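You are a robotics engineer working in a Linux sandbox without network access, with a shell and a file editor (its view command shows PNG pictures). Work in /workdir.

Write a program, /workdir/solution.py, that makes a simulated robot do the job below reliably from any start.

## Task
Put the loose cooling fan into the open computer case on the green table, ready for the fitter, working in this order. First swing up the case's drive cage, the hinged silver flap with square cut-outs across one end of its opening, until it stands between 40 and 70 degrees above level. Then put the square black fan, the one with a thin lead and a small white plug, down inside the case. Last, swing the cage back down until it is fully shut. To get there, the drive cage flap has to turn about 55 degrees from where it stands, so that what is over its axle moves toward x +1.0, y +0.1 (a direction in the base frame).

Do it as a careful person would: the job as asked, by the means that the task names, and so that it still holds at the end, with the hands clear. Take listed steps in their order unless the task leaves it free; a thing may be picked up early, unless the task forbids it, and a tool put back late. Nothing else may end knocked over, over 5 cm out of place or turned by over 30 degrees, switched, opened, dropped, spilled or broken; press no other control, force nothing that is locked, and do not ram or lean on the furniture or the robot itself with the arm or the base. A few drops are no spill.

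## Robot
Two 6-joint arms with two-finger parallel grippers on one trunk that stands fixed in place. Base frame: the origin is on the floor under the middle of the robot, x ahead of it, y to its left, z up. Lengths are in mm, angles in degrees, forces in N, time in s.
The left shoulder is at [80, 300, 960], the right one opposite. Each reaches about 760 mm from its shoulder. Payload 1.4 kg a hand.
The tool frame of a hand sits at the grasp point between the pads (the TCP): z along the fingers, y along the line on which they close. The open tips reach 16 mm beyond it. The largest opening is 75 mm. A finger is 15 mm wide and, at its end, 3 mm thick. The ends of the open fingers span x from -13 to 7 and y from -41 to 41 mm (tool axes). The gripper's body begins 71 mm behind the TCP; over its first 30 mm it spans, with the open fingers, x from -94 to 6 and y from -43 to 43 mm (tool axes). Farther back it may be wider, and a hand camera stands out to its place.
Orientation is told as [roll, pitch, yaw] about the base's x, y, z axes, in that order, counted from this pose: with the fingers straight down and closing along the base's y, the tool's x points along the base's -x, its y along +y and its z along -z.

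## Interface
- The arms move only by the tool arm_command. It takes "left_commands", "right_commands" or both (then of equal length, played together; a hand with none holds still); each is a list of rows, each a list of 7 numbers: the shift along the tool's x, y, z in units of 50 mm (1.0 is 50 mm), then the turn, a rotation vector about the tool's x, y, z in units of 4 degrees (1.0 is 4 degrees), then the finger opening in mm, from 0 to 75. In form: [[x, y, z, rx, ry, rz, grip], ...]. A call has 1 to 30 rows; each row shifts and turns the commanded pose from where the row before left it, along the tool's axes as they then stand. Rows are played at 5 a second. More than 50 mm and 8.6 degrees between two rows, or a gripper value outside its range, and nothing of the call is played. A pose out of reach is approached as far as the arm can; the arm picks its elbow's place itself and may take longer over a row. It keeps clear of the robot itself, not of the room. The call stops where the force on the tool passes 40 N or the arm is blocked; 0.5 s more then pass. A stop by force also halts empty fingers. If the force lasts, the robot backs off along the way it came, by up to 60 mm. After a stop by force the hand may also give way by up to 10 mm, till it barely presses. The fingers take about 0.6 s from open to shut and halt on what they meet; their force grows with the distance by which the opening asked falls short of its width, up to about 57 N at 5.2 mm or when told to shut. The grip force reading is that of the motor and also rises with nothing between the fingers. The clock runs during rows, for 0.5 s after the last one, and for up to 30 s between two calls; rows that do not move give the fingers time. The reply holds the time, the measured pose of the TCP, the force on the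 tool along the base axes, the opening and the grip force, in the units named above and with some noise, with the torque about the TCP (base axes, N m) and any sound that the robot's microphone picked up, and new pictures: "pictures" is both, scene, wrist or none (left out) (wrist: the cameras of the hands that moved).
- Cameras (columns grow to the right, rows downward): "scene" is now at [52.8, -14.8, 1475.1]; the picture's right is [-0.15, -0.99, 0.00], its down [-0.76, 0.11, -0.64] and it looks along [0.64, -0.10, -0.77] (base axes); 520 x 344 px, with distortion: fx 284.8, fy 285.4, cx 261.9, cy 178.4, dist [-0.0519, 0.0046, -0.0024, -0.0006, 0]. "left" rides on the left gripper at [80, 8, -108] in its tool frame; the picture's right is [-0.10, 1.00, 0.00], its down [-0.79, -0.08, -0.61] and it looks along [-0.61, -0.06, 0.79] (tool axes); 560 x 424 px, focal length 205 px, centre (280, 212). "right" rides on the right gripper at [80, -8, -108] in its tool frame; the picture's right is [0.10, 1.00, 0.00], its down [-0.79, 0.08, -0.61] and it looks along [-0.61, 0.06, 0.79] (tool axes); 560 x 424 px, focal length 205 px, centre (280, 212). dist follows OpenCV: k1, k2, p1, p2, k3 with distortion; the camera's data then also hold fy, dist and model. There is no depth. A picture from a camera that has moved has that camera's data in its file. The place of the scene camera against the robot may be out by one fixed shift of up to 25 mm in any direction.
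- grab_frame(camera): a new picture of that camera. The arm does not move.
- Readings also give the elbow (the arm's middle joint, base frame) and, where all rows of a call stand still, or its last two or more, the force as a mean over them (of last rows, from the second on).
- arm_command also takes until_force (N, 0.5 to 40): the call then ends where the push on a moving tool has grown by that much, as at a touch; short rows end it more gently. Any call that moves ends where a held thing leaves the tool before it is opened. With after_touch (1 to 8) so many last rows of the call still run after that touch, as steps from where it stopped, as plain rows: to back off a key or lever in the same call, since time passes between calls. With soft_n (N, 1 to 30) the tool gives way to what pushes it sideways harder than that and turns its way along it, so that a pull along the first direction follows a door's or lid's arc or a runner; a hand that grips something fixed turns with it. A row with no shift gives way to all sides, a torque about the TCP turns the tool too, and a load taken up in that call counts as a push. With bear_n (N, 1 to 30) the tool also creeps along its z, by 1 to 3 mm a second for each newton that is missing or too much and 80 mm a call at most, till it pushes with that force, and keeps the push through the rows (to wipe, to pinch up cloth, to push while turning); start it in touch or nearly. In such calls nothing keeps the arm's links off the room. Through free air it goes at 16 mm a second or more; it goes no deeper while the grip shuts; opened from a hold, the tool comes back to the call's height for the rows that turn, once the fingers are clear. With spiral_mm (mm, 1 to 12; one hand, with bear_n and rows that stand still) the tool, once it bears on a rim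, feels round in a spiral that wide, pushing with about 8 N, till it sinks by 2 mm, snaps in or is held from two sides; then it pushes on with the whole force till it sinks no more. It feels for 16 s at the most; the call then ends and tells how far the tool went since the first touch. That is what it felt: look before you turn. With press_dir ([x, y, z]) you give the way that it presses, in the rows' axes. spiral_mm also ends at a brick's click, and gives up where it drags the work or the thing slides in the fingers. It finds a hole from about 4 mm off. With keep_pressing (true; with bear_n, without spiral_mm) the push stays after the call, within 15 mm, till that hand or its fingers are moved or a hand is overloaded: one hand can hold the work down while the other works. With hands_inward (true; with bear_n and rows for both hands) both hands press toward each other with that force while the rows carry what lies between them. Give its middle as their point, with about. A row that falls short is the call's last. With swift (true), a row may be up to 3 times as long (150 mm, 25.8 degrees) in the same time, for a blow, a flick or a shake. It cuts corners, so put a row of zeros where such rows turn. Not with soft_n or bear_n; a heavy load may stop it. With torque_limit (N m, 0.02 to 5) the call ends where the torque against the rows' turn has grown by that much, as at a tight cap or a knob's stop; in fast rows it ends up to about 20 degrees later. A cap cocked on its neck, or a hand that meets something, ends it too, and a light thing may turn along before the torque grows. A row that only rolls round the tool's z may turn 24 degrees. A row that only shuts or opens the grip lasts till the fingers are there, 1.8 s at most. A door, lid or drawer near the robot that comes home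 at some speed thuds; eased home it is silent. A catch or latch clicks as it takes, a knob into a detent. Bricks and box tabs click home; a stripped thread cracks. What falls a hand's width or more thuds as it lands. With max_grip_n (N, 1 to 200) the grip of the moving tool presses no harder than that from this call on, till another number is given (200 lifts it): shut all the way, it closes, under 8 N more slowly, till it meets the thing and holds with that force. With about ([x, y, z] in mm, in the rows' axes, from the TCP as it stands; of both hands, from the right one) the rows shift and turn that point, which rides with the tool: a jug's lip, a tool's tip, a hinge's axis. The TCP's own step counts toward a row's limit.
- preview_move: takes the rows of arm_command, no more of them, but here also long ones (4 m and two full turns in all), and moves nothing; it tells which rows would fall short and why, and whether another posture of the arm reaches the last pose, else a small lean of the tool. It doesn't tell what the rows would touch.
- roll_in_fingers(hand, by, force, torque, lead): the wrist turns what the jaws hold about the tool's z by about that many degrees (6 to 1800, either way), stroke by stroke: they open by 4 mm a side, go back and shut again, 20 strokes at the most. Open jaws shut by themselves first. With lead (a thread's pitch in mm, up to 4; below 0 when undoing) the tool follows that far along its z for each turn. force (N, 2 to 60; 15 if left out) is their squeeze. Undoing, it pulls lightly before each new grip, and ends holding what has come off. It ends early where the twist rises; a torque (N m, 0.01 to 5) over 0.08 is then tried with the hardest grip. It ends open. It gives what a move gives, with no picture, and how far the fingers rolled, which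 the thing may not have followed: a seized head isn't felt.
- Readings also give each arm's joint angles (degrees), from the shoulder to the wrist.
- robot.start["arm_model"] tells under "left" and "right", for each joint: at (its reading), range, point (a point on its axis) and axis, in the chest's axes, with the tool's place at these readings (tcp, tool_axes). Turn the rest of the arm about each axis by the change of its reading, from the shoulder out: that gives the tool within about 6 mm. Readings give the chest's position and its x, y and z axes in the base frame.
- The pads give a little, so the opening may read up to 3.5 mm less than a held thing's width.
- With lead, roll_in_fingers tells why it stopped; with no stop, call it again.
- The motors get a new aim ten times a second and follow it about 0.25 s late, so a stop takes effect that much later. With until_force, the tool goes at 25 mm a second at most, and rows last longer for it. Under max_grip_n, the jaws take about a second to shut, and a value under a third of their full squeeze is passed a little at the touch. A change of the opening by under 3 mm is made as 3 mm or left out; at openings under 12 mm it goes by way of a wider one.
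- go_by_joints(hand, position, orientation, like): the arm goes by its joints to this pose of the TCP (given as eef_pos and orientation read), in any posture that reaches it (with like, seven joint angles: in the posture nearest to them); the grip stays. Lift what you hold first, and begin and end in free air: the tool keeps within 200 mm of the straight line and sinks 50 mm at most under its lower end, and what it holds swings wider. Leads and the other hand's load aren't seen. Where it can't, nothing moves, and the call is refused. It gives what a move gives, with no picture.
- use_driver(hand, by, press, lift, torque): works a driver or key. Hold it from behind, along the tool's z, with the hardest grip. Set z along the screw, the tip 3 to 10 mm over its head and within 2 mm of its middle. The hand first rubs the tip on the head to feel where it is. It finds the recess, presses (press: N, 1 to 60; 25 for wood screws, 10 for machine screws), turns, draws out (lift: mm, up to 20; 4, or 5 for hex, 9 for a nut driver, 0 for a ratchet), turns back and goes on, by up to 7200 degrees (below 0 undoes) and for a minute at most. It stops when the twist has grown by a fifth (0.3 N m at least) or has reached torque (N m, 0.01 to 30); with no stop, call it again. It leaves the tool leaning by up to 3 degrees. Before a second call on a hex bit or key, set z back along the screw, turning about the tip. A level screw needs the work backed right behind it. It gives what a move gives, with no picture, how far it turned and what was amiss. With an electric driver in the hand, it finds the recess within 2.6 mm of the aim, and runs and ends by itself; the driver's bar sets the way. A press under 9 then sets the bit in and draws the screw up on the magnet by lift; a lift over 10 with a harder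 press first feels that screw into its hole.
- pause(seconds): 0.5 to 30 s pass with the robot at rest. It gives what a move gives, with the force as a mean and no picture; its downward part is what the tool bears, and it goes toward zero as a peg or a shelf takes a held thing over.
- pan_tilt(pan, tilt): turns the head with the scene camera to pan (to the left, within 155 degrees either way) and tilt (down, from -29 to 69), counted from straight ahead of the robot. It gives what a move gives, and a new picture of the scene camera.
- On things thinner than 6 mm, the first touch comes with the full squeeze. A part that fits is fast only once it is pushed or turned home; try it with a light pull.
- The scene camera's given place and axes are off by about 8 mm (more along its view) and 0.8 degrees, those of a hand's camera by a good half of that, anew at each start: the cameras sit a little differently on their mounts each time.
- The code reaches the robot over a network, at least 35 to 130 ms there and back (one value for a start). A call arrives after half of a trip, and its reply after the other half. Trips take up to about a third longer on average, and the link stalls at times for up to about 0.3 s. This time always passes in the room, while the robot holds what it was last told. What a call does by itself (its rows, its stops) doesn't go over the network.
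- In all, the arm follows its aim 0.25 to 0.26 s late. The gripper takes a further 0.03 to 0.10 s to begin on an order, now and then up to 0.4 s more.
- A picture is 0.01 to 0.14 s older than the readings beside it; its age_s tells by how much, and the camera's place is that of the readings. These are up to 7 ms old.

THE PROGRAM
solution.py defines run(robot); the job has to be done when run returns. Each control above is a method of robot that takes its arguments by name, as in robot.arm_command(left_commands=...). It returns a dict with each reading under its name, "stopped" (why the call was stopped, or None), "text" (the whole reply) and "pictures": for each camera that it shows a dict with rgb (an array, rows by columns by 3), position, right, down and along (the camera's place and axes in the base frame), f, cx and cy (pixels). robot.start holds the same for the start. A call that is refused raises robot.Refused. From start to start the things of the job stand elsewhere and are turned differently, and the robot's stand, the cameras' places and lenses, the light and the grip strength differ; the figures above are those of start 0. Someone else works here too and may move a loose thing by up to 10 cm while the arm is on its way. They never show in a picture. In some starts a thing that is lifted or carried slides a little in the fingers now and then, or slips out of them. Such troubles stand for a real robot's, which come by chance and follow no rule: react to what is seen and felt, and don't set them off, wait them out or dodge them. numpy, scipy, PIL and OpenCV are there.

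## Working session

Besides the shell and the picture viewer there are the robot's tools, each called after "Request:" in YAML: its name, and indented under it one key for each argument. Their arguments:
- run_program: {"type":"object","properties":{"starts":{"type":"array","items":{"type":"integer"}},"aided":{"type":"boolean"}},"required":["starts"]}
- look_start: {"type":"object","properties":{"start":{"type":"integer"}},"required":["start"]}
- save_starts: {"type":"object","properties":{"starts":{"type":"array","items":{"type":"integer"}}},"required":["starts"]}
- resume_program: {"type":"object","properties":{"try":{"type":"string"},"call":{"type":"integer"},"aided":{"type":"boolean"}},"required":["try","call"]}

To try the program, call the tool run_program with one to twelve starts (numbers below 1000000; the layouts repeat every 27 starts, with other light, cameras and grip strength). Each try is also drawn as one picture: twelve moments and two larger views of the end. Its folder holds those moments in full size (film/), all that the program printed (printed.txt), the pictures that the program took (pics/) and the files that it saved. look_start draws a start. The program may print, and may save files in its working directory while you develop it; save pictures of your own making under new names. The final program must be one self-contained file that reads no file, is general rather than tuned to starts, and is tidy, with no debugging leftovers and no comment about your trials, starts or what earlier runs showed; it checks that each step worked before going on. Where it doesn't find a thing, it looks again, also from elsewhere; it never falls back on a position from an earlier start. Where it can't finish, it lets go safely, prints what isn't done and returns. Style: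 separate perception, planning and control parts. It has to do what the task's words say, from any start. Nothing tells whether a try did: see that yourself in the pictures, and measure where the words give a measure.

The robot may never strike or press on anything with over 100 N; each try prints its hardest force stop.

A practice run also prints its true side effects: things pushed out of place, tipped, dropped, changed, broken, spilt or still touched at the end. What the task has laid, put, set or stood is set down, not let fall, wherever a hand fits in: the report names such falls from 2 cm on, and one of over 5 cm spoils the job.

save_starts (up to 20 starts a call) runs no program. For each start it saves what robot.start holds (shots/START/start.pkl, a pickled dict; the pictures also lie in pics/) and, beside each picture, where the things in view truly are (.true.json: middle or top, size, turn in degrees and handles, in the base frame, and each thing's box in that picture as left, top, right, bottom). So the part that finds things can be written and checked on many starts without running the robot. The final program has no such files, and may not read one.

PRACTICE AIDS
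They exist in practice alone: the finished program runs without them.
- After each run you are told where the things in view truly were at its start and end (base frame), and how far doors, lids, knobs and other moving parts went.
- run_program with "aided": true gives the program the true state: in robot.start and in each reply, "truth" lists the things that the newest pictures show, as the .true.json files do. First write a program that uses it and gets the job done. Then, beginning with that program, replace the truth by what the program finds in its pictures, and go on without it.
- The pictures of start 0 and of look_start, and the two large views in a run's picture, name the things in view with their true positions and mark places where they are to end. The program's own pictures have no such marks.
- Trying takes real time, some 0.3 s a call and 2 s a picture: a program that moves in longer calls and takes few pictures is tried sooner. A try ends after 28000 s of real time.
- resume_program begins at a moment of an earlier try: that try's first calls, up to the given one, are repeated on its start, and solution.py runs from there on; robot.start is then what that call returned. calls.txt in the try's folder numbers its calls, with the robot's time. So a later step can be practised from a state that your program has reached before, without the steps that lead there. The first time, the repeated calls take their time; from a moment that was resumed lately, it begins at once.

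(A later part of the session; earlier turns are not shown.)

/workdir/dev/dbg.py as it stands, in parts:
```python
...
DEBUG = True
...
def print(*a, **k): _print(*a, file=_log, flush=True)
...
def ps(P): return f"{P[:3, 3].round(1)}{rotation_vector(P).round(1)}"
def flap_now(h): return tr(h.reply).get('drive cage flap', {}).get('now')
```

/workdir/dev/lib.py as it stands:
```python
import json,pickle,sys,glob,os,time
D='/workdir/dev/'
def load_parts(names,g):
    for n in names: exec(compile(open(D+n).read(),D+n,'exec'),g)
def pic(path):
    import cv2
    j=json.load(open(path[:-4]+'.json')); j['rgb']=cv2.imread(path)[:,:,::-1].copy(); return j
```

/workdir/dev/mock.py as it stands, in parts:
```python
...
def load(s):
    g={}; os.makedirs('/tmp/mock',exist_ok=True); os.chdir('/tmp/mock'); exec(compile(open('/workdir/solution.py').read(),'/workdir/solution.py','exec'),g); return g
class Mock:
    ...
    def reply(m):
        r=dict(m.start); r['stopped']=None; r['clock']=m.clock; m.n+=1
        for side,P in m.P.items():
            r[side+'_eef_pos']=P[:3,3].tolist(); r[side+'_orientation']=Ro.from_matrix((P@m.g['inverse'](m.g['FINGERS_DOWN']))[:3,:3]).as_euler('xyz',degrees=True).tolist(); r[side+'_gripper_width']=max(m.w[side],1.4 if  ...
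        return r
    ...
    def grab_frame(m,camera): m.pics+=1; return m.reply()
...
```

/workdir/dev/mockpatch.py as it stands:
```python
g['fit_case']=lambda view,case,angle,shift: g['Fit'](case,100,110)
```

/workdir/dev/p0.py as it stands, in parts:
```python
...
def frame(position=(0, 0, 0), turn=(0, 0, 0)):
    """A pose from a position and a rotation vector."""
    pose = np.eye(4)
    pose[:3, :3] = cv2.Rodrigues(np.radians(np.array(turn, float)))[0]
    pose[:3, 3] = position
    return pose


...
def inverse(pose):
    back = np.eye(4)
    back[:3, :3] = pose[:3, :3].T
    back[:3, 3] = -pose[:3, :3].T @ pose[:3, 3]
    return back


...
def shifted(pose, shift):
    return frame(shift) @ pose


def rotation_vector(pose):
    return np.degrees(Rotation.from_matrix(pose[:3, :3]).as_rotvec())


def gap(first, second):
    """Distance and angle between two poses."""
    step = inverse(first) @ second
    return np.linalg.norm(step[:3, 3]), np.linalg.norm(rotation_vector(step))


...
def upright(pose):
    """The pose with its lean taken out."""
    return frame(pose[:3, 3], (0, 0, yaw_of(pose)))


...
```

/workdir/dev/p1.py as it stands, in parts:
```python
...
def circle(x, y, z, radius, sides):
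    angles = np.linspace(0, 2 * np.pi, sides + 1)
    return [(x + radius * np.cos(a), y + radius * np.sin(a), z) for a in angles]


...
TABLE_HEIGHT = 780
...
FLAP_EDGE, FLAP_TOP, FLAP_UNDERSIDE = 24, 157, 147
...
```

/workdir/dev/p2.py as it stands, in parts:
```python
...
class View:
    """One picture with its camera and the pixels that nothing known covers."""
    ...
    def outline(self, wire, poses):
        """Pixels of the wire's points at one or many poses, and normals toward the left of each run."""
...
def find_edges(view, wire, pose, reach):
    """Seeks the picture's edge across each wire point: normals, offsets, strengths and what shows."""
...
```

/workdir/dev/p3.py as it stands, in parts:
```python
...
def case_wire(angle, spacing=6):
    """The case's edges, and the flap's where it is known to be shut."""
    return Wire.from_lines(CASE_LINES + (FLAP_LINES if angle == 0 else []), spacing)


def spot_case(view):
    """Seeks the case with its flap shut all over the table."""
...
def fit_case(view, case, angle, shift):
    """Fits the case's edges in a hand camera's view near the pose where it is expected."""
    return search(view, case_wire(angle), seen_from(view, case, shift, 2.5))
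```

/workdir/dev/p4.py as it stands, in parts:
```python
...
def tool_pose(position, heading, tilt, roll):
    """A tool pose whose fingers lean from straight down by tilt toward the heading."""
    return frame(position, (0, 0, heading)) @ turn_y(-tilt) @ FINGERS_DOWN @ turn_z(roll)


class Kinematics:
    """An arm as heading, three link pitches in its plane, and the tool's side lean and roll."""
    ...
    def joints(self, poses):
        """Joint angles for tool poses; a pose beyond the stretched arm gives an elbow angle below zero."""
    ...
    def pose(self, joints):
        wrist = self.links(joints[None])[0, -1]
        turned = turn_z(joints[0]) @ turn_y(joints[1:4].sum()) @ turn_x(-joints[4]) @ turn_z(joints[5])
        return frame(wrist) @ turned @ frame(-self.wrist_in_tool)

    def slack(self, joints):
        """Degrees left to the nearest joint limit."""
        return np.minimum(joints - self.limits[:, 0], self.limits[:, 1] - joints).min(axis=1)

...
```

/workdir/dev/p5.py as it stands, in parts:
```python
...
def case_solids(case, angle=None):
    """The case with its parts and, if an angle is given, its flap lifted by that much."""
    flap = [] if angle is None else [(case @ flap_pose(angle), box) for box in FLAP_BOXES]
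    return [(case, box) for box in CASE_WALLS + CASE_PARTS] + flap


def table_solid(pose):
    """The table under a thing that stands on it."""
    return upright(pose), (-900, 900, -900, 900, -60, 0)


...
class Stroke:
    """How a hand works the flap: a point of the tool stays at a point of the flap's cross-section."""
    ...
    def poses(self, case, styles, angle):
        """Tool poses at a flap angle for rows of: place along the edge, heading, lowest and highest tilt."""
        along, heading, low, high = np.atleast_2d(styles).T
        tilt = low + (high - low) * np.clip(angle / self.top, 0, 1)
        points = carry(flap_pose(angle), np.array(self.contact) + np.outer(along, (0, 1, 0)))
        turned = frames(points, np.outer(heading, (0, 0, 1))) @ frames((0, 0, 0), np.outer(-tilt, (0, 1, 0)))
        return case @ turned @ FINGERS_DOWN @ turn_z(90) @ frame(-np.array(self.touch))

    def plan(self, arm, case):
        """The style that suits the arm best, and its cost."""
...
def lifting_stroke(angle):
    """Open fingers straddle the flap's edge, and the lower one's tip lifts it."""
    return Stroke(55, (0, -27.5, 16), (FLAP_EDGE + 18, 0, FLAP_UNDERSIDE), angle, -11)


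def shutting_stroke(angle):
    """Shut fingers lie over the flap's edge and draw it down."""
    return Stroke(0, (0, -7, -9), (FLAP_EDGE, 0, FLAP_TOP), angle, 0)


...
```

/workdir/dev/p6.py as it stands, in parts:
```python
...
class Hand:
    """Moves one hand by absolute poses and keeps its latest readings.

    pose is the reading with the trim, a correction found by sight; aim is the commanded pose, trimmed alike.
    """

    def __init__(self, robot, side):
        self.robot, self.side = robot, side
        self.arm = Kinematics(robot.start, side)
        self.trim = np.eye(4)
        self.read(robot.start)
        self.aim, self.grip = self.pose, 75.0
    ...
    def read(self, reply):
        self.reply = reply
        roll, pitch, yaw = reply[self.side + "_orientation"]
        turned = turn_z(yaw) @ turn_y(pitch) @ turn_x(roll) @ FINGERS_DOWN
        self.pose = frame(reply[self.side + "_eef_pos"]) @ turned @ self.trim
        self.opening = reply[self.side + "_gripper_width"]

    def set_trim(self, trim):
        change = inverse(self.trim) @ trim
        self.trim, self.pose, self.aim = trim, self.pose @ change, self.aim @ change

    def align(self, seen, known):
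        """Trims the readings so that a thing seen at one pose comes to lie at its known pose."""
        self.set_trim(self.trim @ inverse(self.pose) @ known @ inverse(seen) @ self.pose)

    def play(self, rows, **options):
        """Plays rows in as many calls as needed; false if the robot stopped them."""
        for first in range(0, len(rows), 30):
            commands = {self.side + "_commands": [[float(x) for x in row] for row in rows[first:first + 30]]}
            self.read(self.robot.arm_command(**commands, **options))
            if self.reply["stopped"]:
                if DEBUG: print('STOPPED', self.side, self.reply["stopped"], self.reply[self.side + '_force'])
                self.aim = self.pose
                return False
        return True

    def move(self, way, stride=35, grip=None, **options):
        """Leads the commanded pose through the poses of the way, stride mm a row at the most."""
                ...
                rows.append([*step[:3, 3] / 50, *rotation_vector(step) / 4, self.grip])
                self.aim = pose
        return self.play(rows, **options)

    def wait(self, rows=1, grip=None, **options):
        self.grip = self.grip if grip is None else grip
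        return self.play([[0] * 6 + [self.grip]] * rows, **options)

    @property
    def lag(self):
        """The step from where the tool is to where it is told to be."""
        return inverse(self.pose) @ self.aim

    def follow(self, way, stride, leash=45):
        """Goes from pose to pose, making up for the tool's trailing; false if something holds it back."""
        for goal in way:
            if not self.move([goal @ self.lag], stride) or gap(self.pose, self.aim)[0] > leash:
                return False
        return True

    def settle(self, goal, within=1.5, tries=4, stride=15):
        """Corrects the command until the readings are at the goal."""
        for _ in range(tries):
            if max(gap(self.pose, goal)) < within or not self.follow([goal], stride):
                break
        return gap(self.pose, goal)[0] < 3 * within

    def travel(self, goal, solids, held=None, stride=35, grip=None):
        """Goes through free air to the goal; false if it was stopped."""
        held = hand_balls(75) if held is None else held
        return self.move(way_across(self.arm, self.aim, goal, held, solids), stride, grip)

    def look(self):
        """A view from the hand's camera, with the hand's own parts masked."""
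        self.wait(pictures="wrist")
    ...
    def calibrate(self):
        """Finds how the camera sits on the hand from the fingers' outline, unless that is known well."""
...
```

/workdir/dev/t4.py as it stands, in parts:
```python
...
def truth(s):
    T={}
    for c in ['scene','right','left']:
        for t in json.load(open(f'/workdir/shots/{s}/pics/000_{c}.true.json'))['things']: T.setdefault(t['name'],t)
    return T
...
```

View /workdir/dev/a.png

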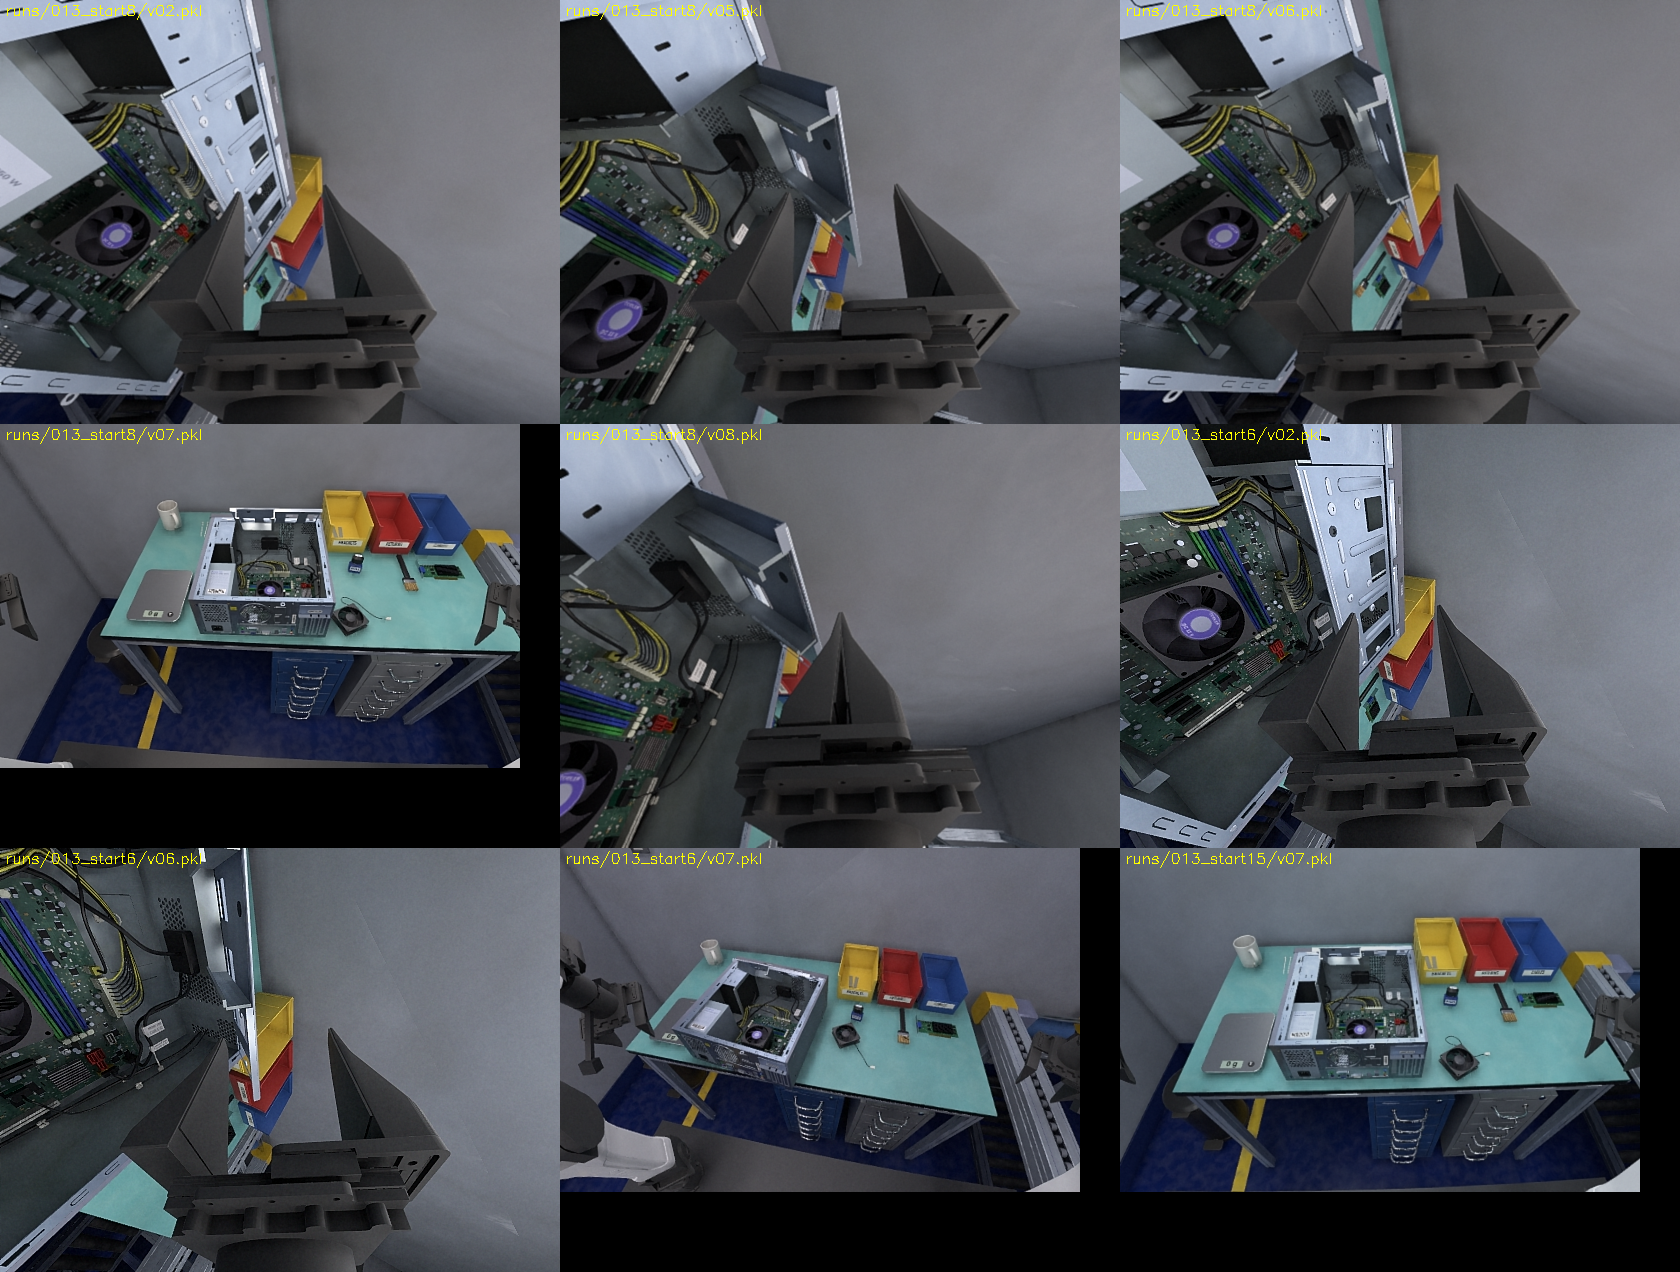

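```bash
cd /workdir/dev; python3 - <<'E'
s=open('p6.py').read()
s=s.replace('''    def align(self, seen, known):
        """Trims the readings so that a thing seen at one pose comes to lie at its known pose."""
        self.set_trim(self.trim @ inverse(self.pose) @ known @ inverse(seen) @ self.pose)
''','''    def align(self, seen, known):
        """Trims the readings so that a thing seen is turned as it is known to be; gives its pose then."""
        thing = inverse(self.pose) @ seen
        self.set_trim(self.trim @ frame(turn=rotation_vector(inverse(self.pose) @ known @ inverse(thing))))
        return self.pose @ thing
''')
s=s.replace('''    @property
    def lag(self):
        """The step from where the tool is to where it is told to be."""
        return inverse(self.pose) @ self.aim

    def follow(self, way, stride, leash=45):
        """Goes from pose to pose, making up for the tool's trailing; false if something holds it back."""
        for goal in way:
            if not self.move([goal @ self.lag], stride) or gap(self.pose, self.aim)[0] > leash:
                return False
        return True

    def settle(self, goal, within=1.5, tries=4, stride=15):
        """Corrects the command until the readings are at the goal."""
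        for _ in range(tries):
            if max(gap(self.pose, goal)) < within or not self.follow([goal], stride):
                break
        return gap(self.pose, goal)[0] < 3 * within
''','''    def follow(self, way, stride, leash=45, gains=(1, 1, 1, 1, 1, 1)):
        """Goes from pose to pose, making up for the tool's trailing; false if something holds it back.

        The gains tell how much of the trailing is made up for, along and about the tool's axes.
        """
        for goal in way:
            lag = inverse(self.pose) @ self.aim
            lead = frame(lag[:3, 3] * gains[:3], rotation_vector(lag) * gains[3:])
            if not self.move([goal @ lead], stride) or gap(self.pose, self.aim)[0] > leash:
                return False
        return True

    def settle(self, goal, within=1.5, stride=15):
        """Corrects the command until the readings are at the goal; false if something holds it back."""
        for _ in range(4):
            if max(gap(self.pose, goal)) > within and not self.follow([goal], stride):
                return False
        return True
''')
s=s.replace("pose is the reading with the trim, a correction found by sight; aim is the commanded pose, trimmed alike.","pose is the reading turned by the trim, which is found by sight; aim is the commanded pose, trimmed alike.")
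s=s.replace('''            if self.reply["stopped"]:
''','''            if DEBUG: note_reply(self)
            if self.reply["stopped"]:
''')
open('p6.py','w').write(s)
s=open('p5.py').read()
s=s.replace('return Stroke(55, (0, -27.5, 16), (FLAP_EDGE + 18, 0, FLAP_UNDERSIDE), angle, -11)','return Stroke(64, (0, -32, 16), (FLAP_EDGE + 18, 0, FLAP_UNDERSIDE), angle, -14)')
open('p5.py','w').write(s)
E
cat >> dbg.py <<'E'
def note_reply(h):
    t = h.reply['text']
    for w in ('thud', 'click', 'sound', 'short', 'reach'):
        for line in t.split('\n'):
            if w in line.lower(): print('  TEXT', h.reply['clock'], line[:160])
E
cat > e9.py <<'E'
PARKED = {"left": tool_pose((280, 470, 1050), 30, 20, 0), "right": tool_pose((350, -450, 1000), -25, 10, 0)}
UP = (0, 1, 1, 1, 0, 0)
def run(robot):
    L, R = Hand(robot, 'left'), Hand(robot, 'right')
    for h in (L, R):
        h.move([shifted(h.pose, (0, 0, 60)), shifted(h.pose, (0, 0, 115))], 20); h.calibrate()
        h.travel(PARKED[h.side], [table_solid(frame((0, 0, TABLE_HEIGHT)))]); h.calibrate()
    rep = robot.grab_frame(camera='scene'); v = View(rep['pictures']['scene']); case = upright(spot_case(v).pose)
    def localise(h, angle, shift):
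        nonlocal case
        f = fit_case(h.look(), case, angle, shift); case = h.align(f.pose, case); print('  fit', len(_views), round(f.share, 2), f.shown, 'trim', ps(h.trim), ps(case), 'flap', flap_now(h))
    def survey(a):
        for p, o in (((-110, -10, 270), (-10, 45, 90)), ((-130, -50, 280), (-10, 60, 90))):
            L.travel(case @ tool_pose(p, *o), case_solids(case, a), grip=0); localise(L, a, 15)
    now = 0; survey(0)
    for target in (22, 42, 66):
        s = lifting_stroke(target); style, cost = s.plan(L.arm, case); at = lambda a: s.poses(case, style, a)[0]
        L.travel(at(now - 14) @ frame((0, 0, -60)), case_solids(case, now), grip=s.opening)
        if now == 0: localise(L, 0, 6)
        for d in (45, 45, 32, 22, 12, 0):
            g = at(now - 14) @ frame((0, 0, -d)); ok = L.follow([g], 8, 45, UP); print('in', d, ok, ps(inverse(g) @ L.pose))
        for a in [*np.arange(now - 4, target, 7), target]:
            g = at(a); ok = L.follow([g], 8, 70, UP); print('a', a, ok, 'lag', ps(inverse(L.pose) @ L.aim), 'err', ps(inverse(g) @ L.pose), L.reply['left_force'])
        L.wait(pictures='wrist'); print('top', flap_now(L))
        for a in (target - 6, target - 12, target - 16, target - 16):
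            g = at(a); ok = L.follow([g], 10, 70, UP); print('a', a, ok, 'lag', ps(inverse(L.pose) @ L.aim), 'err', ps(inverse(g) @ L.pose), L.reply['left_force'])
        L.move([L.aim @ frame((0, 0, -50))], 15)
        survey(target); now = flap_now(L)
    for target in (50, 4, -3):
        s = shutting_stroke(now); style, cost = s.plan(L.arm, case); at = lambda a: s.poses(case, style, a)[0]
        over = shifted(at(now), (0, 0, 30))
        L.travel(over @ frame((0, 0, -60)), case_solids(case, now), grip=0)
        L.follow([over @ frame((0, 0, -50)), over], 12, 45, UP)
        for a in [*np.arange(now, target + 8, -6), target + 8]:
            g = at(a); ok = L.follow([g], 5, 45, UP); print('a', a, ok, 'lag', ps(inverse(L.pose) @ L.aim), 'err', ps(inverse(g) @ L.pose), L.reply['left_force'])
        L.move([shifted(g @ frame((0, 0, -20)), (0, 0, 60))], 15)
        survey(max(target, 0)); now = flap_now(L)
E
cat >> mockpatch.py <<'E'
g['flap_now']=lambda h: 20.
E
./mk.sh p0.py p1.py p2.py p3.py p4.py p5.py p6.py dbg.py e9.py; python3 mock.py 8 6 20
```

```text
8 calls 116 pics 22 clock 141 worst slack -68.4 cpu 5
6 calls 115 pics 22 clock 127 worst slack 2.3 cpu 4
20 calls 114 pics 21 clock 131 worst slack -67.0 cpu 4
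```

```bash
cd /workdir/dev; python3 mock.py 15 26 17; python3 - <<'E'
from lib import *
from t4 import truth
DEBUG=False
load_parts(['p0.py','p1.py','p2.py','p3.py','p4.py','p5.py'],globals())
np.set_printoptions(suppress=True,precision=0,linewidth=200)
S=pickle.load(open(f'/workdir/shots/0/start.pkl','rb')); K=Kinematics(S,'left')
for s in (8,20,15):
    c=truth(s)['computer case']; case=frame((*c['centre'][:2],780),(0,0,c['yaw']+90)); print('start',s)
    print(K.joints(np.array([case@tool_pose(p,*o) for p, o in (((-110, -10, 270), (-10, 45, 90)), ((-130, -50, 280), (-10, 60, 90)))])))
    for st in (lifting_stroke(55),lifting_stroke(66),shutting_stroke(55),shutting_stroke(62),shutting_stroke(20)):
        style,co=st.plan(K,case); P=np.array([st.poses(case,style,a)[0] for a in (st.bottom,0,30,st.top)]); P=np.vstack([P,shifted(P[-1],(0,0,30))[None]])
        print('  ',style,'cost %.0f'%co,'slack',K.slack(K.joints(P)))
E
```

```text
15 calls 114 pics 21 clock 130 worst slack -62.2 cpu 5
26 calls 114 pics 21 clock 127 worst slack -31.1 cpu 5
17 calls 116 pics 22 clock 129 worst slack 2.4 cpu 6
start 8
[[-38.  42.  32.  65.  20.  68.]
 [-45.  34.  55.  37.  31.  70.]]
   [ 33. -12.  60.  81.] cost 6 slack [13. 12. 23. 17.  8.]
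   [ 30. -16.  59.  87.] cost 10 slack [14. 13. 27. 16.  9.]
   [ 34. -17.  58.  87.] cost 11 slack [23. 23. 30. 17. 11.]
   [ 55. -20.  49.  89.] cost 21 slack [11. 11. 30. 17. 11.]
   [11. -6. 61. 70.] cost 1 slack [10. 10.  2. 15.  8.]
start 20
[[-33.  34.  47.  57.  16.  74.]
 [-40.  26.  67.  31.  25.  74.]]
   [19. -9. 60. 80.] cost 4 slack [16. 16. 25. 17.  8.]
   [ 33. -12.  60.  84.] cost 7 slack [23. 23. 31. 17.  9.]
   [ 35. -13.  59.  83.] cost 7 slack [31. 31. 31. 18. 11.]
   [ 32. -18.  58.  90.] cost 14 slack [30. 30. 29. 17. 11.]
   [-8. -3. 61. 69.] cost 0 slack [10. 10.  1. 15.  8.]
start 15
[[-36.  23.  63.  53.  18.  71.]
 [-44.  18.  78.  29.  29.  71.]]
   [-8. -4. 60. 72.] cost 0 slack [33. 32. 30. 17.  7.]
   [ 3. -6. 60. 75.] cost 1 slack [38. 37. 36. 17.  7.]
   [ 2. -5. 59. 73.] cost 1 slack [41. 41. 36. 18.  9.]
   [13. -8. 60. 75.] cost 2 slack [38. 38. 36. 18.  9.]
   [-20.  -0.  60.  68.] cost 0 slack [31. 31. 26. 34. 29.]
```

Request:
run_program:
  starts: [20,17]
  aided: true

```text
start 20: the program ran to its end; ended at 177 s after 116 calls; force stops 1, the hardest at 40 N; side effects: none; picture: runs/014_start20/film.png
truly, at the start (base frame, mm): drive cage flap middle [775.0, 61.0, 932.0], turned to -0.0 degrees (shut 0.0, open 95.0); case fan middle [681.0, -243.0, 792.0], turned -39.0 degrees; computer case middle [685.0, 82.0, 860.0], turned -90.0 degrees; power supply fan rotor middle [519.0, 204.0, 883.0], turned to -0.0 degrees (shut 0.0, open 360.0); kitchen scale tare button middle [544.0, 365.0, 799.0], slid to -0.0 (shut 0.0, open 2.0); fan plug middle [570.0, -304.0, 783.0], turned -180.0 degrees; fan lead middle [592.0, -258.0, 787.0]; kitchen scale middle [630.0, 420.0, 789.0], turned -90.0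 degrees; card slot cover middle [512.0, -28.0, 841.0], turned -90.0 degrees; fan rotor middle [681.0, -243.0, 794.0], turned to 0.0 degrees (shut 0.0, open 360.0); processor fan rotor middle [614.0, 61.0, 844.0], turned to -0.0 degrees (shut 0.0, open 360.0); low-profile memory module middle [687.0, 62.0, 805.0], turned -90.0 degrees; dust brush middle [777.0, -410.0, 786.0], turned -180.0 degrees; pass stamp middle [780.0, -230.0, 815.0], turned -100.0 degrees; top grey drawer cabinet drawer middle [628.0, -430.0, 537.0], slid to 0.0 (shut 0.0, open 315.0)
truly, at the end (base frame, mm): drive cage flap middle [775.0, 61.0, 932.0], turned to 0.0 degrees (shut 0.0, open 95.0); case fan middle [681.0, -243.0, 792.0], turned -39.0 degrees; computer case middle [685.0, 81.0, 860.0], turned -90.0 degrees; processor fan rotor middle [614.0, 61.0, 844.0], turned to -0.0 degrees (shut 0.0, open 360.0); card slot cover middle [512.0, -28.0, 841.0], turned -90.0 degrees; low-profile memory module middle [687.0, 61.0, 805.0], turned -90.0 degrees; fan plug middle [570.0, -304.0, 783.0], turned -180.0 degrees; fan lead middle [592.0, -258.0, 787.0]; fan rotor middle [681.0, -243.0, 794.0], turned to 0.0 degrees (shut 0.0, open 360.0); pass stamp middle [780.0, -230.0, 815.0], turned -100.0 degrees
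truly, parts that move: drive cage flap turns from 0 (shut) to 95 (open) degrees: -0 at the start, -0 to 58 on the way, 0 at the end; power supply fan rotor turns from 0 (shut) to 360 (open) degrees: -0 at the start, -0 to -0 on the way, -0 at the end; kitchen scale tare button slides from 0 (shut) to 2 (open) mm: -0 at the start, -0 to -0 on the way, -0 at the end; fan rotor turns from 0 (shut) to 360 (open) degrees: 0 at the start, 0 to 0 on the way, 0 at the end; processor fan rotor turns from 0 (shut) to 360 (open) degrees: -0 at the start, -0 to -0 on the way, -0 at the end; top grey drawer cabinet drawer slides from 0 (shut) to 315 (open) mm: 0 at the start, 0 to 0 on the way, 0 at the end

start 17: the program ran to its end; ended at 169 s after 118 calls; force stops 0; side effects: none; picture: runs/014_start17/film.png
truly, at the start (base frame, mm): drive cage flap middle [622.0, 278.0, 932.0], turned to -0.0 degrees (shut 0.0, open 95.0); case fan middle [586.0, -117.0, 794.0], turned 92.0 degrees; computer case middle [534.0, 305.0, 860.0], turned -94.0 degrees; processor fan rotor middle [462.0, 290.0, 844.0], turned to -0.0 degrees (shut 0.0, open 360.0); card slot cover middle [353.0, 209.0, 841.0], turned -94.0 degrees; power supply fan rotor middle [378.0, 439.0, 883.0], turned to 0.0 degrees (shut 0.0, open 360.0); low-profile memory module middle [535.0, 285.0, 805.0], turned -94.0 degrees; fan plug middle [471.0, -105.0, 783.0], turned 171.0 degrees; fan lead middle [551.0, -140.0, 785.0]; fan rotor middle [586.0, -117.0, 795.0], turned to 0.0 degrees (shut 0.0, open 360.0); dust brush middle [677.0, -210.0, 786.0], turned -180.0 degrees; graphics card middle [692.0, -342.0, 787.0], turned -180.0 degrees; kitchen scale middle [530.0, 620.0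, 789.0], turned -90.0 degrees; top grey drawer cabinet drawer middle [528.0, -230.0, 537.0], slid to 0.0 (shut 0.0, open 315.0); pass stamp middle [680.0, -30.0, 815.0], turned -100.0 degrees; top blue drawer cabinet drawer middle [528.0, 110.0, 537.0], slid to 0.0 (shut 0.0, open 315.0)
truly, at the end (base frame, mm): drive cage flap middle [622.0, 278.0, 935.0], turned to 3.0 degrees (shut 0.0, open 95.0); case fan middle [586.0, -117.0, 794.0], turned 92.0 degrees; computer case middle [534.0, 305.0, 860.0], turned -94.0 degrees; processor fan rotor middle [462.0, 290.0, 844.0], turned to -0.0 degrees (shut 0.0, open 360.0); card slot cover middle [353.0, 209.0, 841.0], turned -94.0 degrees; low-profile memory module middle [535.0, 285.0, 805.0], turned -94.0 degrees; graphics card middle [692.0, -342.0, 787.0], turned -180.0 degrees; fan plug middle [471.0, -105.0, 783.0], turned 171.0 degrees; fan lead middle [551.0, -140.0, 785.0]
truly, parts that move: drive cage flap turns from 0 (shut) to 95 (open) degrees: -0 at the start, -0 to 78.7 on the way, 3 at the end; processor fan rotor turns from 0 (shut) to 360 (open) degrees: -0 at the start, -0 to -0 on the way, -0 at the end; power supply fan rotor turns from 0 (shut) to 360 (open) degrees: 0 at the start, 0 to 0 on the way, -0 at the end; fan rotor turns from 0 (shut) to 360 (open) degrees: 0 at the start, 0 to 0 on the way, 0 at the end; top grey drawer cabinet drawer slides from 0 (shut) to 315 (open) mm: 0 at the start, 0 to 0 on the way, 0 at the end; top blue drawer cabinet drawer slides from 0 (shut) to 315 (open) mm: 0 at the start, 0 to 0 on the way, 0 at the end; kitchen scale tare button slides from 0 (shut) to 2 (open) mm: -0 at the start, -0 to -0 on the way, -0 at the end
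```

```bash
cd /workdir/runs; for s in 20 17; do echo == $s; cut -c1-130 014_start$s/log.txt | awk '/^a /{n++; if(n%3) next} /^in (45|22|12)/{next} {print}'; done
```

```text
== 20
calib left 0.87 [-0.9 -0.9  7.2]
calib right 0.8 [ 2.2 -0.6  0.6]
calib right 0.88 [ 2.1 -0.6  1.1]
  fit 1 0.87 291 trim [0. 0. 0.][ 3.5  1.4 -4.8] [687.   68.  794.7][-0.   0.  -0.9] flap -0.0
  fit 2 0.88 251 trim [0. 0. 0.][ 3.4  0.6 -4.2] [683.1  69.3 799.6][ 0.   0.  -0.9] flap -0.0
  fit 3 0.83 203 trim [0. 0. 0.][ 3.7 -0.2 -4.8] [680.  75. 803.][ 0.  -0.  -0.9] flap -0.0
in 32 True [-1.5  0.9 -1.4][-0.1 -0.1 -0.2]
in 0 True [-1.6  0.7 -4. ][1.5 0.3 0.2]
a 10 True lag [  1.1  25.9 -11.1][-3.1 -0.  -0.5] err [ -0.9 -12.7   5. ][1.5 0.  0.5] [14.7, -7.4, -2.4]
STOPPED left stopped in row 4 (left hand): the arm was blocked (hand on something outside); the commanded pose is now the measured
top 14.6
a 16 True lag [ 0.7 -2.5  2.3][ 0.1 -0.  -0.4] err [-0.7  2.4 -2.3][-0.   0.   0.4] [-14.3, 6.6, -1.8]
a 6 True lag [  1.8 -17.9   7.4][2.5 0.1 0.1] err [-1.8  1.4 -1. ][-0.2 -0.1 -0.1] [-6.1, 3.7, 0.5]
  fit 4 0.8 132 trim [0. 0. 0.][ 3.8  1.1 -4.6] [685.2  67.9 795.4][ 0.   0.  -0.9] flap 12.4
  fit 5 0.82 117 trim [0. 0. 0.][ 3.4  0.7 -4. ] [682.8  70.3 799.8][ 0.   0.  -0.9] flap 12.4
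in 32 True [-1.6 -0.5 -0. ][-0.1  0.  -0.2]
in 0 True [-2.   0.6  0.2][ 0.1  0.1 -0.6]
a 22.4 True lag [ 0.9 15.5 -6.7][-1.8  0.  -0.3] err [-0.9 -9.8  1.4][ 1.3 -0.   0.3] [9.0, -4.2, -1.3]
a 42 True lag [ 0.6 38.8 -7. ][-6.7 -0.3 -0.6] err [-0.1  1.9 -2.5][0.1 0.3 0.6] [-16.0, 8.1, -5.5]
top 37.7
a 26 True lag [-0.4 -1.8 -2.6][ 1.1 -0.3 -0.2] err [ 0.4  6.5 -0.8][-1.1  0.3  0.2] [-0.3, 0.0, -0.3]
  fit 6 0.79 132 trim [0. 0. 0.][ 2.7 -1.  -7.1] [686.4  60.9 790.9][-0.   0.  -0.9] flap 37.9
  fit 7 0.6 134 trim [0. 0. 0.][ 2.6 -2.8 -8.5] [683.1  49.9 788.2][-0.   0.  -0.9] flap 37.9
in 32 True [-1.6 -5.4  0.1][0.4 0.1 0.1]
in 0 True [-1.1  0.1 -0. ][-0.2  0.3 -0.2]
a 40.9 True lag [  2.7 -13.1   3.7][ 1.1 -0.   0.2] err [-2.6  0.1  0.9][ 0.2  0.  -0.2] [-6.8, 2.2, 0.0]
a 61.9 True lag [ 0.3 13.5  0.2][-3.  -0.7 -0.1] err [ -0.2 -14.3   1.9][2.3 0.7 0.1] [-18.7, 6.7, -2.4]
top 57.1
a 54 True lag [-1.7  6.3 -3.3][ 0.  -0.3  0. ] err [ 1.7 21.8 -1.5][-3.4  0.3 -0. ] [9.0, -3.5, 0.5]
  fit 8 0.81 131 trim [0. 0. 0.][ 2.6 -1.6 -7.2] [685.4  59.8 788.3][-0.   0.  -0.9] flap 58.0
  fit 9 0.64 134 trim [0. 0. 0.][  2.5  -4.3 -10.1] [682.5  38.8 788.3][-0.   0.  -0.9] flap 58.0
a 58 True lag [ -0.2 -38.4   0.3][ 5.4 -0.2 -0.4] err [-0.1 23.3  0.6][-3.   0.2  0.4] [5.1, -2.5, 3.5]
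  fit 10 0.78 130 trim [0. 0. 0.][ 2.3 -2.9 -8.4] [684.8  55.3 788.4][ 0.   0.  -0.9] flap 56.2
  fit 11 0.63 128 trim [0. 0. 0.][  2.5  -4.7 -10.4] [682.4  37.4 786.9][-0.   0.  -0.9] flap 56.2
a 44.2 False lag [  3.3 -74.2   2.2][11.4  0.3 -0.2] err [-3.5 11.9 -5.2][-1.8 -0.4  0.1] [2.1, -2.7, 4.9]
a 26.200000000000003 True lag [-1.3  0.5 -2.8][ 0.8 -0.1 -0.2] err [ 1.3  6.7 -1.4][-1.   0.1  0.2] [6.8, -2.0, -1.0]
a 12 True lag [ -2.9 -11.6   4.3][ 2.  -0.1 -0.2] err [ 2.8 12.2 -5.4][-1.1  0.1  0.2] [-7.8, 3.2, -0.3]
  fit 12 0.67 129 trim [0. 0. 0.][ 2.7 -3.4 -9. ] [683.6  54.4 786.4][ 0.   0.  -0.9] flap 4.7
  fit 13 0.44 162 trim [0. 0. 0.][  5.4  -6.3 -13.5] [677.3  79.3 760.4][-0.   0.  -0.9] flap 4.7
  TEXT 168.4 heard: thud
STOPPED left stopped in row 6 (left hand): the force on the tool passed its limit at 40 N (the readings are from after the stop); 
  fit 14 0.87 286 trim [0. 0. 0.][ 3.7  0.2 -4.6] [683.6  67.  796.7][ 0.  -0.  -0.9] flap 0.0
  fit 15 0.89 260 trim [0. 0. 0.][ 3.6  0.5 -4.4] [682.6  69.7 800.4][ 0.   0.  -0.9] flap 0.0
== 17
calib left 0.81 [ 1.2 -0.2 -3.1]
calib left 0.94 [ 1.1 -0.2 -3.5]
calib right 0.87 [-5.9 -0.2  0.8]
  fit 1 0.91 274 trim [0. 0. 0.][ 0.3 -0.1 -3.2] [537.7 303.2 781.9][ 0.  -0.  -3.3] flap -0.0
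  fit 2 0.88 294 trim [0. 0. 0.][ 0.5 -0.  -2.6] [536.7 304.3 782.9][-0.  -0.  -3.3] flap -0.0
  fit 3 0.85 192 trim [0. 0. 0.][ 0.5 -0.3 -2.6] [535.9 303.7 784.4][-0.   0.  -3.3] flap -0.0
in 32 True [-1.6 -2.8 -0.7][ 0.  -0.5  0.3]
in 0 True [-0.3 -4.5  5.1][ 0.4  0.2 -0.1]
a 10 True lag [ 0.8 28.8 -8.5][-5.2  0.2  0.2] err [-1.  -0.7 -0.1][ 0.4 -0.2 -0.2] [4.5, -1.1, -2.8]
top 26.8
a 16 True lag [ 0.1 38.1 -8.1][-6.7  0.2  0.2] err [-0.3  2.4 -2.3][-0.7 -0.2 -0.2] [1.0, 0.3, -4.6]
a 6 True lag [ 0.6 -5.7  2. ][0.9 0.1 0. ] err [-0.6 13.7 -0.2][-2.6 -0.1 -0. ] [-2.8, 1.0, 2.3]
  fit 4 0.81 140 trim [0. 0. 0.][ 0.4 -0.2 -2.8] [537.5 305.6 781.7][-0.   0.  -3.3] flap 26.9
  fit 5 0.81 151 trim [0. 0. 0.][ 0.6  0.  -2.6] [536.8 304.8 782.6][-0.   0.  -3.3] flap 26.9
in 32 True [-1.  -0.7 -0.9][-0.3 -0.1  0.4]
in 0 True [-1.2 -1.3 -0.3][ 0.3 -0.1  0.2]
a 36.9 True lag [  1.3  46.6 -12. ][-8.3  0.1  0.1] err [ -1.4 -13.7  -0.5][ 2.9 -0.1 -0.1] [-6.1, 1.4, -5.3]
top 50.3
a 30 True lag [ 0.5  8.9 -3.1][-1.7  0.   0.2] err [-0.6 24.7 -3.8][-4.8 -0.  -0.2] [4.6, 0.3, -0.4]
  fit 6 0.79 145 trim [0. 0. 0.][-1.2 -2.2 -5.1] [538.8 298.9 777.7][ 0.  -0.  -3.3] flap 50.3
  fit 7 0.84 130 trim [0. 0. 0.][ 0.5 -0.2 -2.9] [536.2 302.7 782.7][-0.   0.  -3.3] flap 50.3
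in 32 True [-0.3 -2.1 -0.5][ 0.1 -0.   0.2]
in 0 True [-0.8  0.3  0.4][0.  0.  0.1]
a 46.3 True lag [ 1.1 14.1  1.9][-2.5 -0.1 -0.2] err [ -1.  -11.3   0.7][1.6 0.1 0.2] [-10.7, 1.0, -2.3]
a 66 True lag [ 0.8 23.7 -1.2][-4.7 -0.2  0.2] err [-0.9  5.   0.5][-0.9  0.2 -0.2] [-5.5, 0.3, -2.5]
top 78.5
a 50 True lag [ 0.3 -0.1 -3.7][-0.1 -0.1 -0.3] err [-0.3 -0.1 -0.1][-0.   0.1  0.3] [4.4, -0.4, 0.2]
  fit 8 0.85 137 trim [0. 0. 0.][ 0.4 -0.1 -2.8] [537.4 305.6 781.7][-0.   0.  -3.3] flap 78.7
  fit 9 0.81 151 trim [0. 0. 0.][ 0.6  0.  -2.5] [536.5 304.5 782.6][-0.  -0.  -3.3] flap 78.7
a 72.7 True lag [  1.6 -15.7  -0.1][ 2.6  0.2 -0.1] err [-1.6  8.4  4.1][-2.1 -0.2  0.1] [9.3, -1.9, 3.0]
a 58 True lag [  1.9 -25.3   2.4][ 4.3  0.4 -0. ] err [-1.9  2.6 -1.3][-0.6 -0.4  0. ] [3.3, -0.1, 3.9]
  fit 10 0.83 138 trim [0. 0. 0.][ 0.4 -0.1 -2.8] [537.3 305.8 781.8][-0.  -0.  -3.3] flap 55.1
  fit 11 0.81 150 trim [0. 0. 0.][ 0.6  0.  -2.5] [536.7 304.9 782.3][-0.  -0.  -3.3] flap 55.1
a 43.1 True lag [  1.6 -12.4   0.5][ 2.   0.3 -0.3] err [-1.7 -2.6 -0.3][ 0.3 -0.3  0.3] [0.5, 0.7, 0.2]
a 25.1 True lag [-0.4 -0.7 -0.9][-0.4  0.2 -0.3] err [ 0.4 -1.4 -1.1][ 0.2 -0.2  0.3] [6.3, -2.1, 0.6]
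a 12 True lag [  0.2 -13.6   4. ][ 1.9  0.  -0.2] err [-0.2 -0.1  0.4][-0.1 -0.   0.2] [-0.1, 0.0, 0.9]
  fit 12 0.85 138 trim [0. 0. 0.][ 0.3 -0.2 -2.9] [537.5 305.5 781.7][ 0.  -0.  -3.3] flap 7.8
  fit 13 0.81 155 trim [0. 0. 0.][ 0.6  0.  -2.5] [536.5 305.  782.3][-0.  -0.  -3.3] flap 7.8
  fit 14 0.74 292 trim [0. 0. 0.][-2.3  0.3 -2.7] [543.6 305.3 794.7][ 0.  -0.  -3.3] flap 3.0
  fit 15 0.72 306 trim [0. 0. 0.][ 0.6 -0.1 -2.9] [536.5 303.6 782.2][ 0.  -0.  -3.3] flap 3.0
```

```bash
cd /workdir/dev; cat > dv.py <<'E'
from lib import *
DEBUG=False
load_parts(['p0.py','p1.py','p2.py','p3.py','p4.py','p5.py'],globals())
np.set_printoptions(suppress=True,precision=1,linewidth=200)
def ld(f):
    d=pickle.load(open('/workdir/runs/'+f+'.pkl','rb')); v=View(list(d['pictures'].values())[0],d['pose']); v.free=d['free']; T=d['truth']
    c=T.get('computer case'); case=c and frame((*c['centre'][:2],780),(0,0,c['yaw']+90))
    return v,case,T.get('drive cage flap',{}).get('now'),d
def draw(v,wire,pose,k=2,im=None):
    if im is None: im=cv2.resize(v.rgb[:,:,::-1],None,fx=k,fy=k,interpolation=cv2.INTER_CUBIC)
    px,_=v.outline(wire,pose); n,fo,st,sh=find_edges(v,wire,pose,2)
    for p,s,f_,h in zip(px,st,fo,sh):
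        if h: cv2.circle(im,tuple(np.round((p+0.5)*k-0.5).astype(int)),1 if k<2 else 2,(0,255,0) if s>0.5 and abs(f_)<1.2 else (0,0,255),-1)
    return im
def mont(ims,nc,f='a.png'):
    ims=list(ims)
    while len(ims)%nc: ims.append(ims[0]*0)
    cv2.imwrite(f,np.vstack([np.hstack(ims[i:i+nc]) for i in range(0,len(ims),nc)]))
def ps(P): return f"{P[:3, 3].round(1)}{rotation_vector(P).round(1)}"
E
python3 - <<'E'
from dv import *
ims=[]
for f in ['014_start20/v06','014_start20/v09','014_start17/v08','014_start17/v09']:
    v,case,a,d=ld(f); ft=fit_case(v,case,a,15); print(f,a,ft.share,ps(ft.pose)); ims.append(draw(v,case_wire(a),ft.pose,1.5))
mont(ims,2)
E
sed -n 8,22p ../runs/014_start20/log.txt | cut -c1-220
```

```text
014_start20/v06 37.9 0.7575917761553386 [688.4  67.2 796.8][ 0.2 -0.7 -1.7]
014_start20/v09 58.0 0.6223518488395016 [683.9  63.9 790.5][-0.7 -0.1 -0.7]
014_start17/v08 78.7 0.8539192785331218 [536.6 305.3 781.4][-0.1  0.2 -3.3]
014_start17/v09 78.7 0.8112385415361535 [537.  302.8 782.5][-0.4 -0.1 -3.3]
in 45 True [-1.9  1.   0.7][-0.2 -0.3 -0.5]
in 32 True [-1.5  0.9 -1.4][-0.1 -0.1 -0.2]
in 22 True [-1.3  1.   0.6][-0.1 -0.  -0.3]
in 12 True [-2.   0.   0.1][ 0.3  0.  -0.3]
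in 0 True [-1.6  0.7 -4. ][1.5 0.3 0.2]
a -4 True lag [1.8 7.  1. ][-2.  -0.5 -0.5] err [ -1.7 -13.2   7.7][1.2 0.5 0.5] [-4.1, -0.1, 1.3]
a 3 True lag [ 1.9 13.4 -5.4][-1.6 -0.1 -0.3] err [-1.8 -6.4  6.4][-0.4  0.1  0.3] [8.7, -4.5, -0.5]
a 10 True lag [  1.1  25.9 -11.1][-3.1 -0.  -0.5] err [ -0.9 -12.7   5. ][1.5 0.  0.5] [14.7, -7.4, -2.4]
a 17 True lag [  2.7  45.6 -18.9][-6.2  0.3 -1.1] err [ -1.9 -20.7   5.3][ 3.1 -0.2  1.1] [4.9, -2.4, -4.2]
STOPPED left stopped in row 4 (left hand): the arm was blocked (hand on something outside); the commanded pose is now the measured one [-1.1, 0.5, -0.4]
a 22 False lag [0. 0. 0.][0. 0. 0.] err [ -1.9 -12.5  -1.1][ 2.5 -0.   1.6] [-1.1, 0.5, -0.4]
top 14.6
a 16 True lag [ 0.7 -2.5  2.3][ 0.1 -0.  -0.4] err [-0.7  2.4 -2.3][-0.   0.   0.4] [-14.3, 6.6, -1.8]
a 10 True lag [  1.3 -14.5   5.3][ 2.  -0.   0.1] err [-1.3 11.9 -3.4][-1.9  0.  -0.1] [-13.2, 6.6, -1.5]
a 6 True lag [  1.6 -16.4   6.5][2.3 0.1 0.1] err [-1.6  1.9 -1.2][-0.3 -0.1 -0.1] [-11.5, 6.0, -0.8]
```

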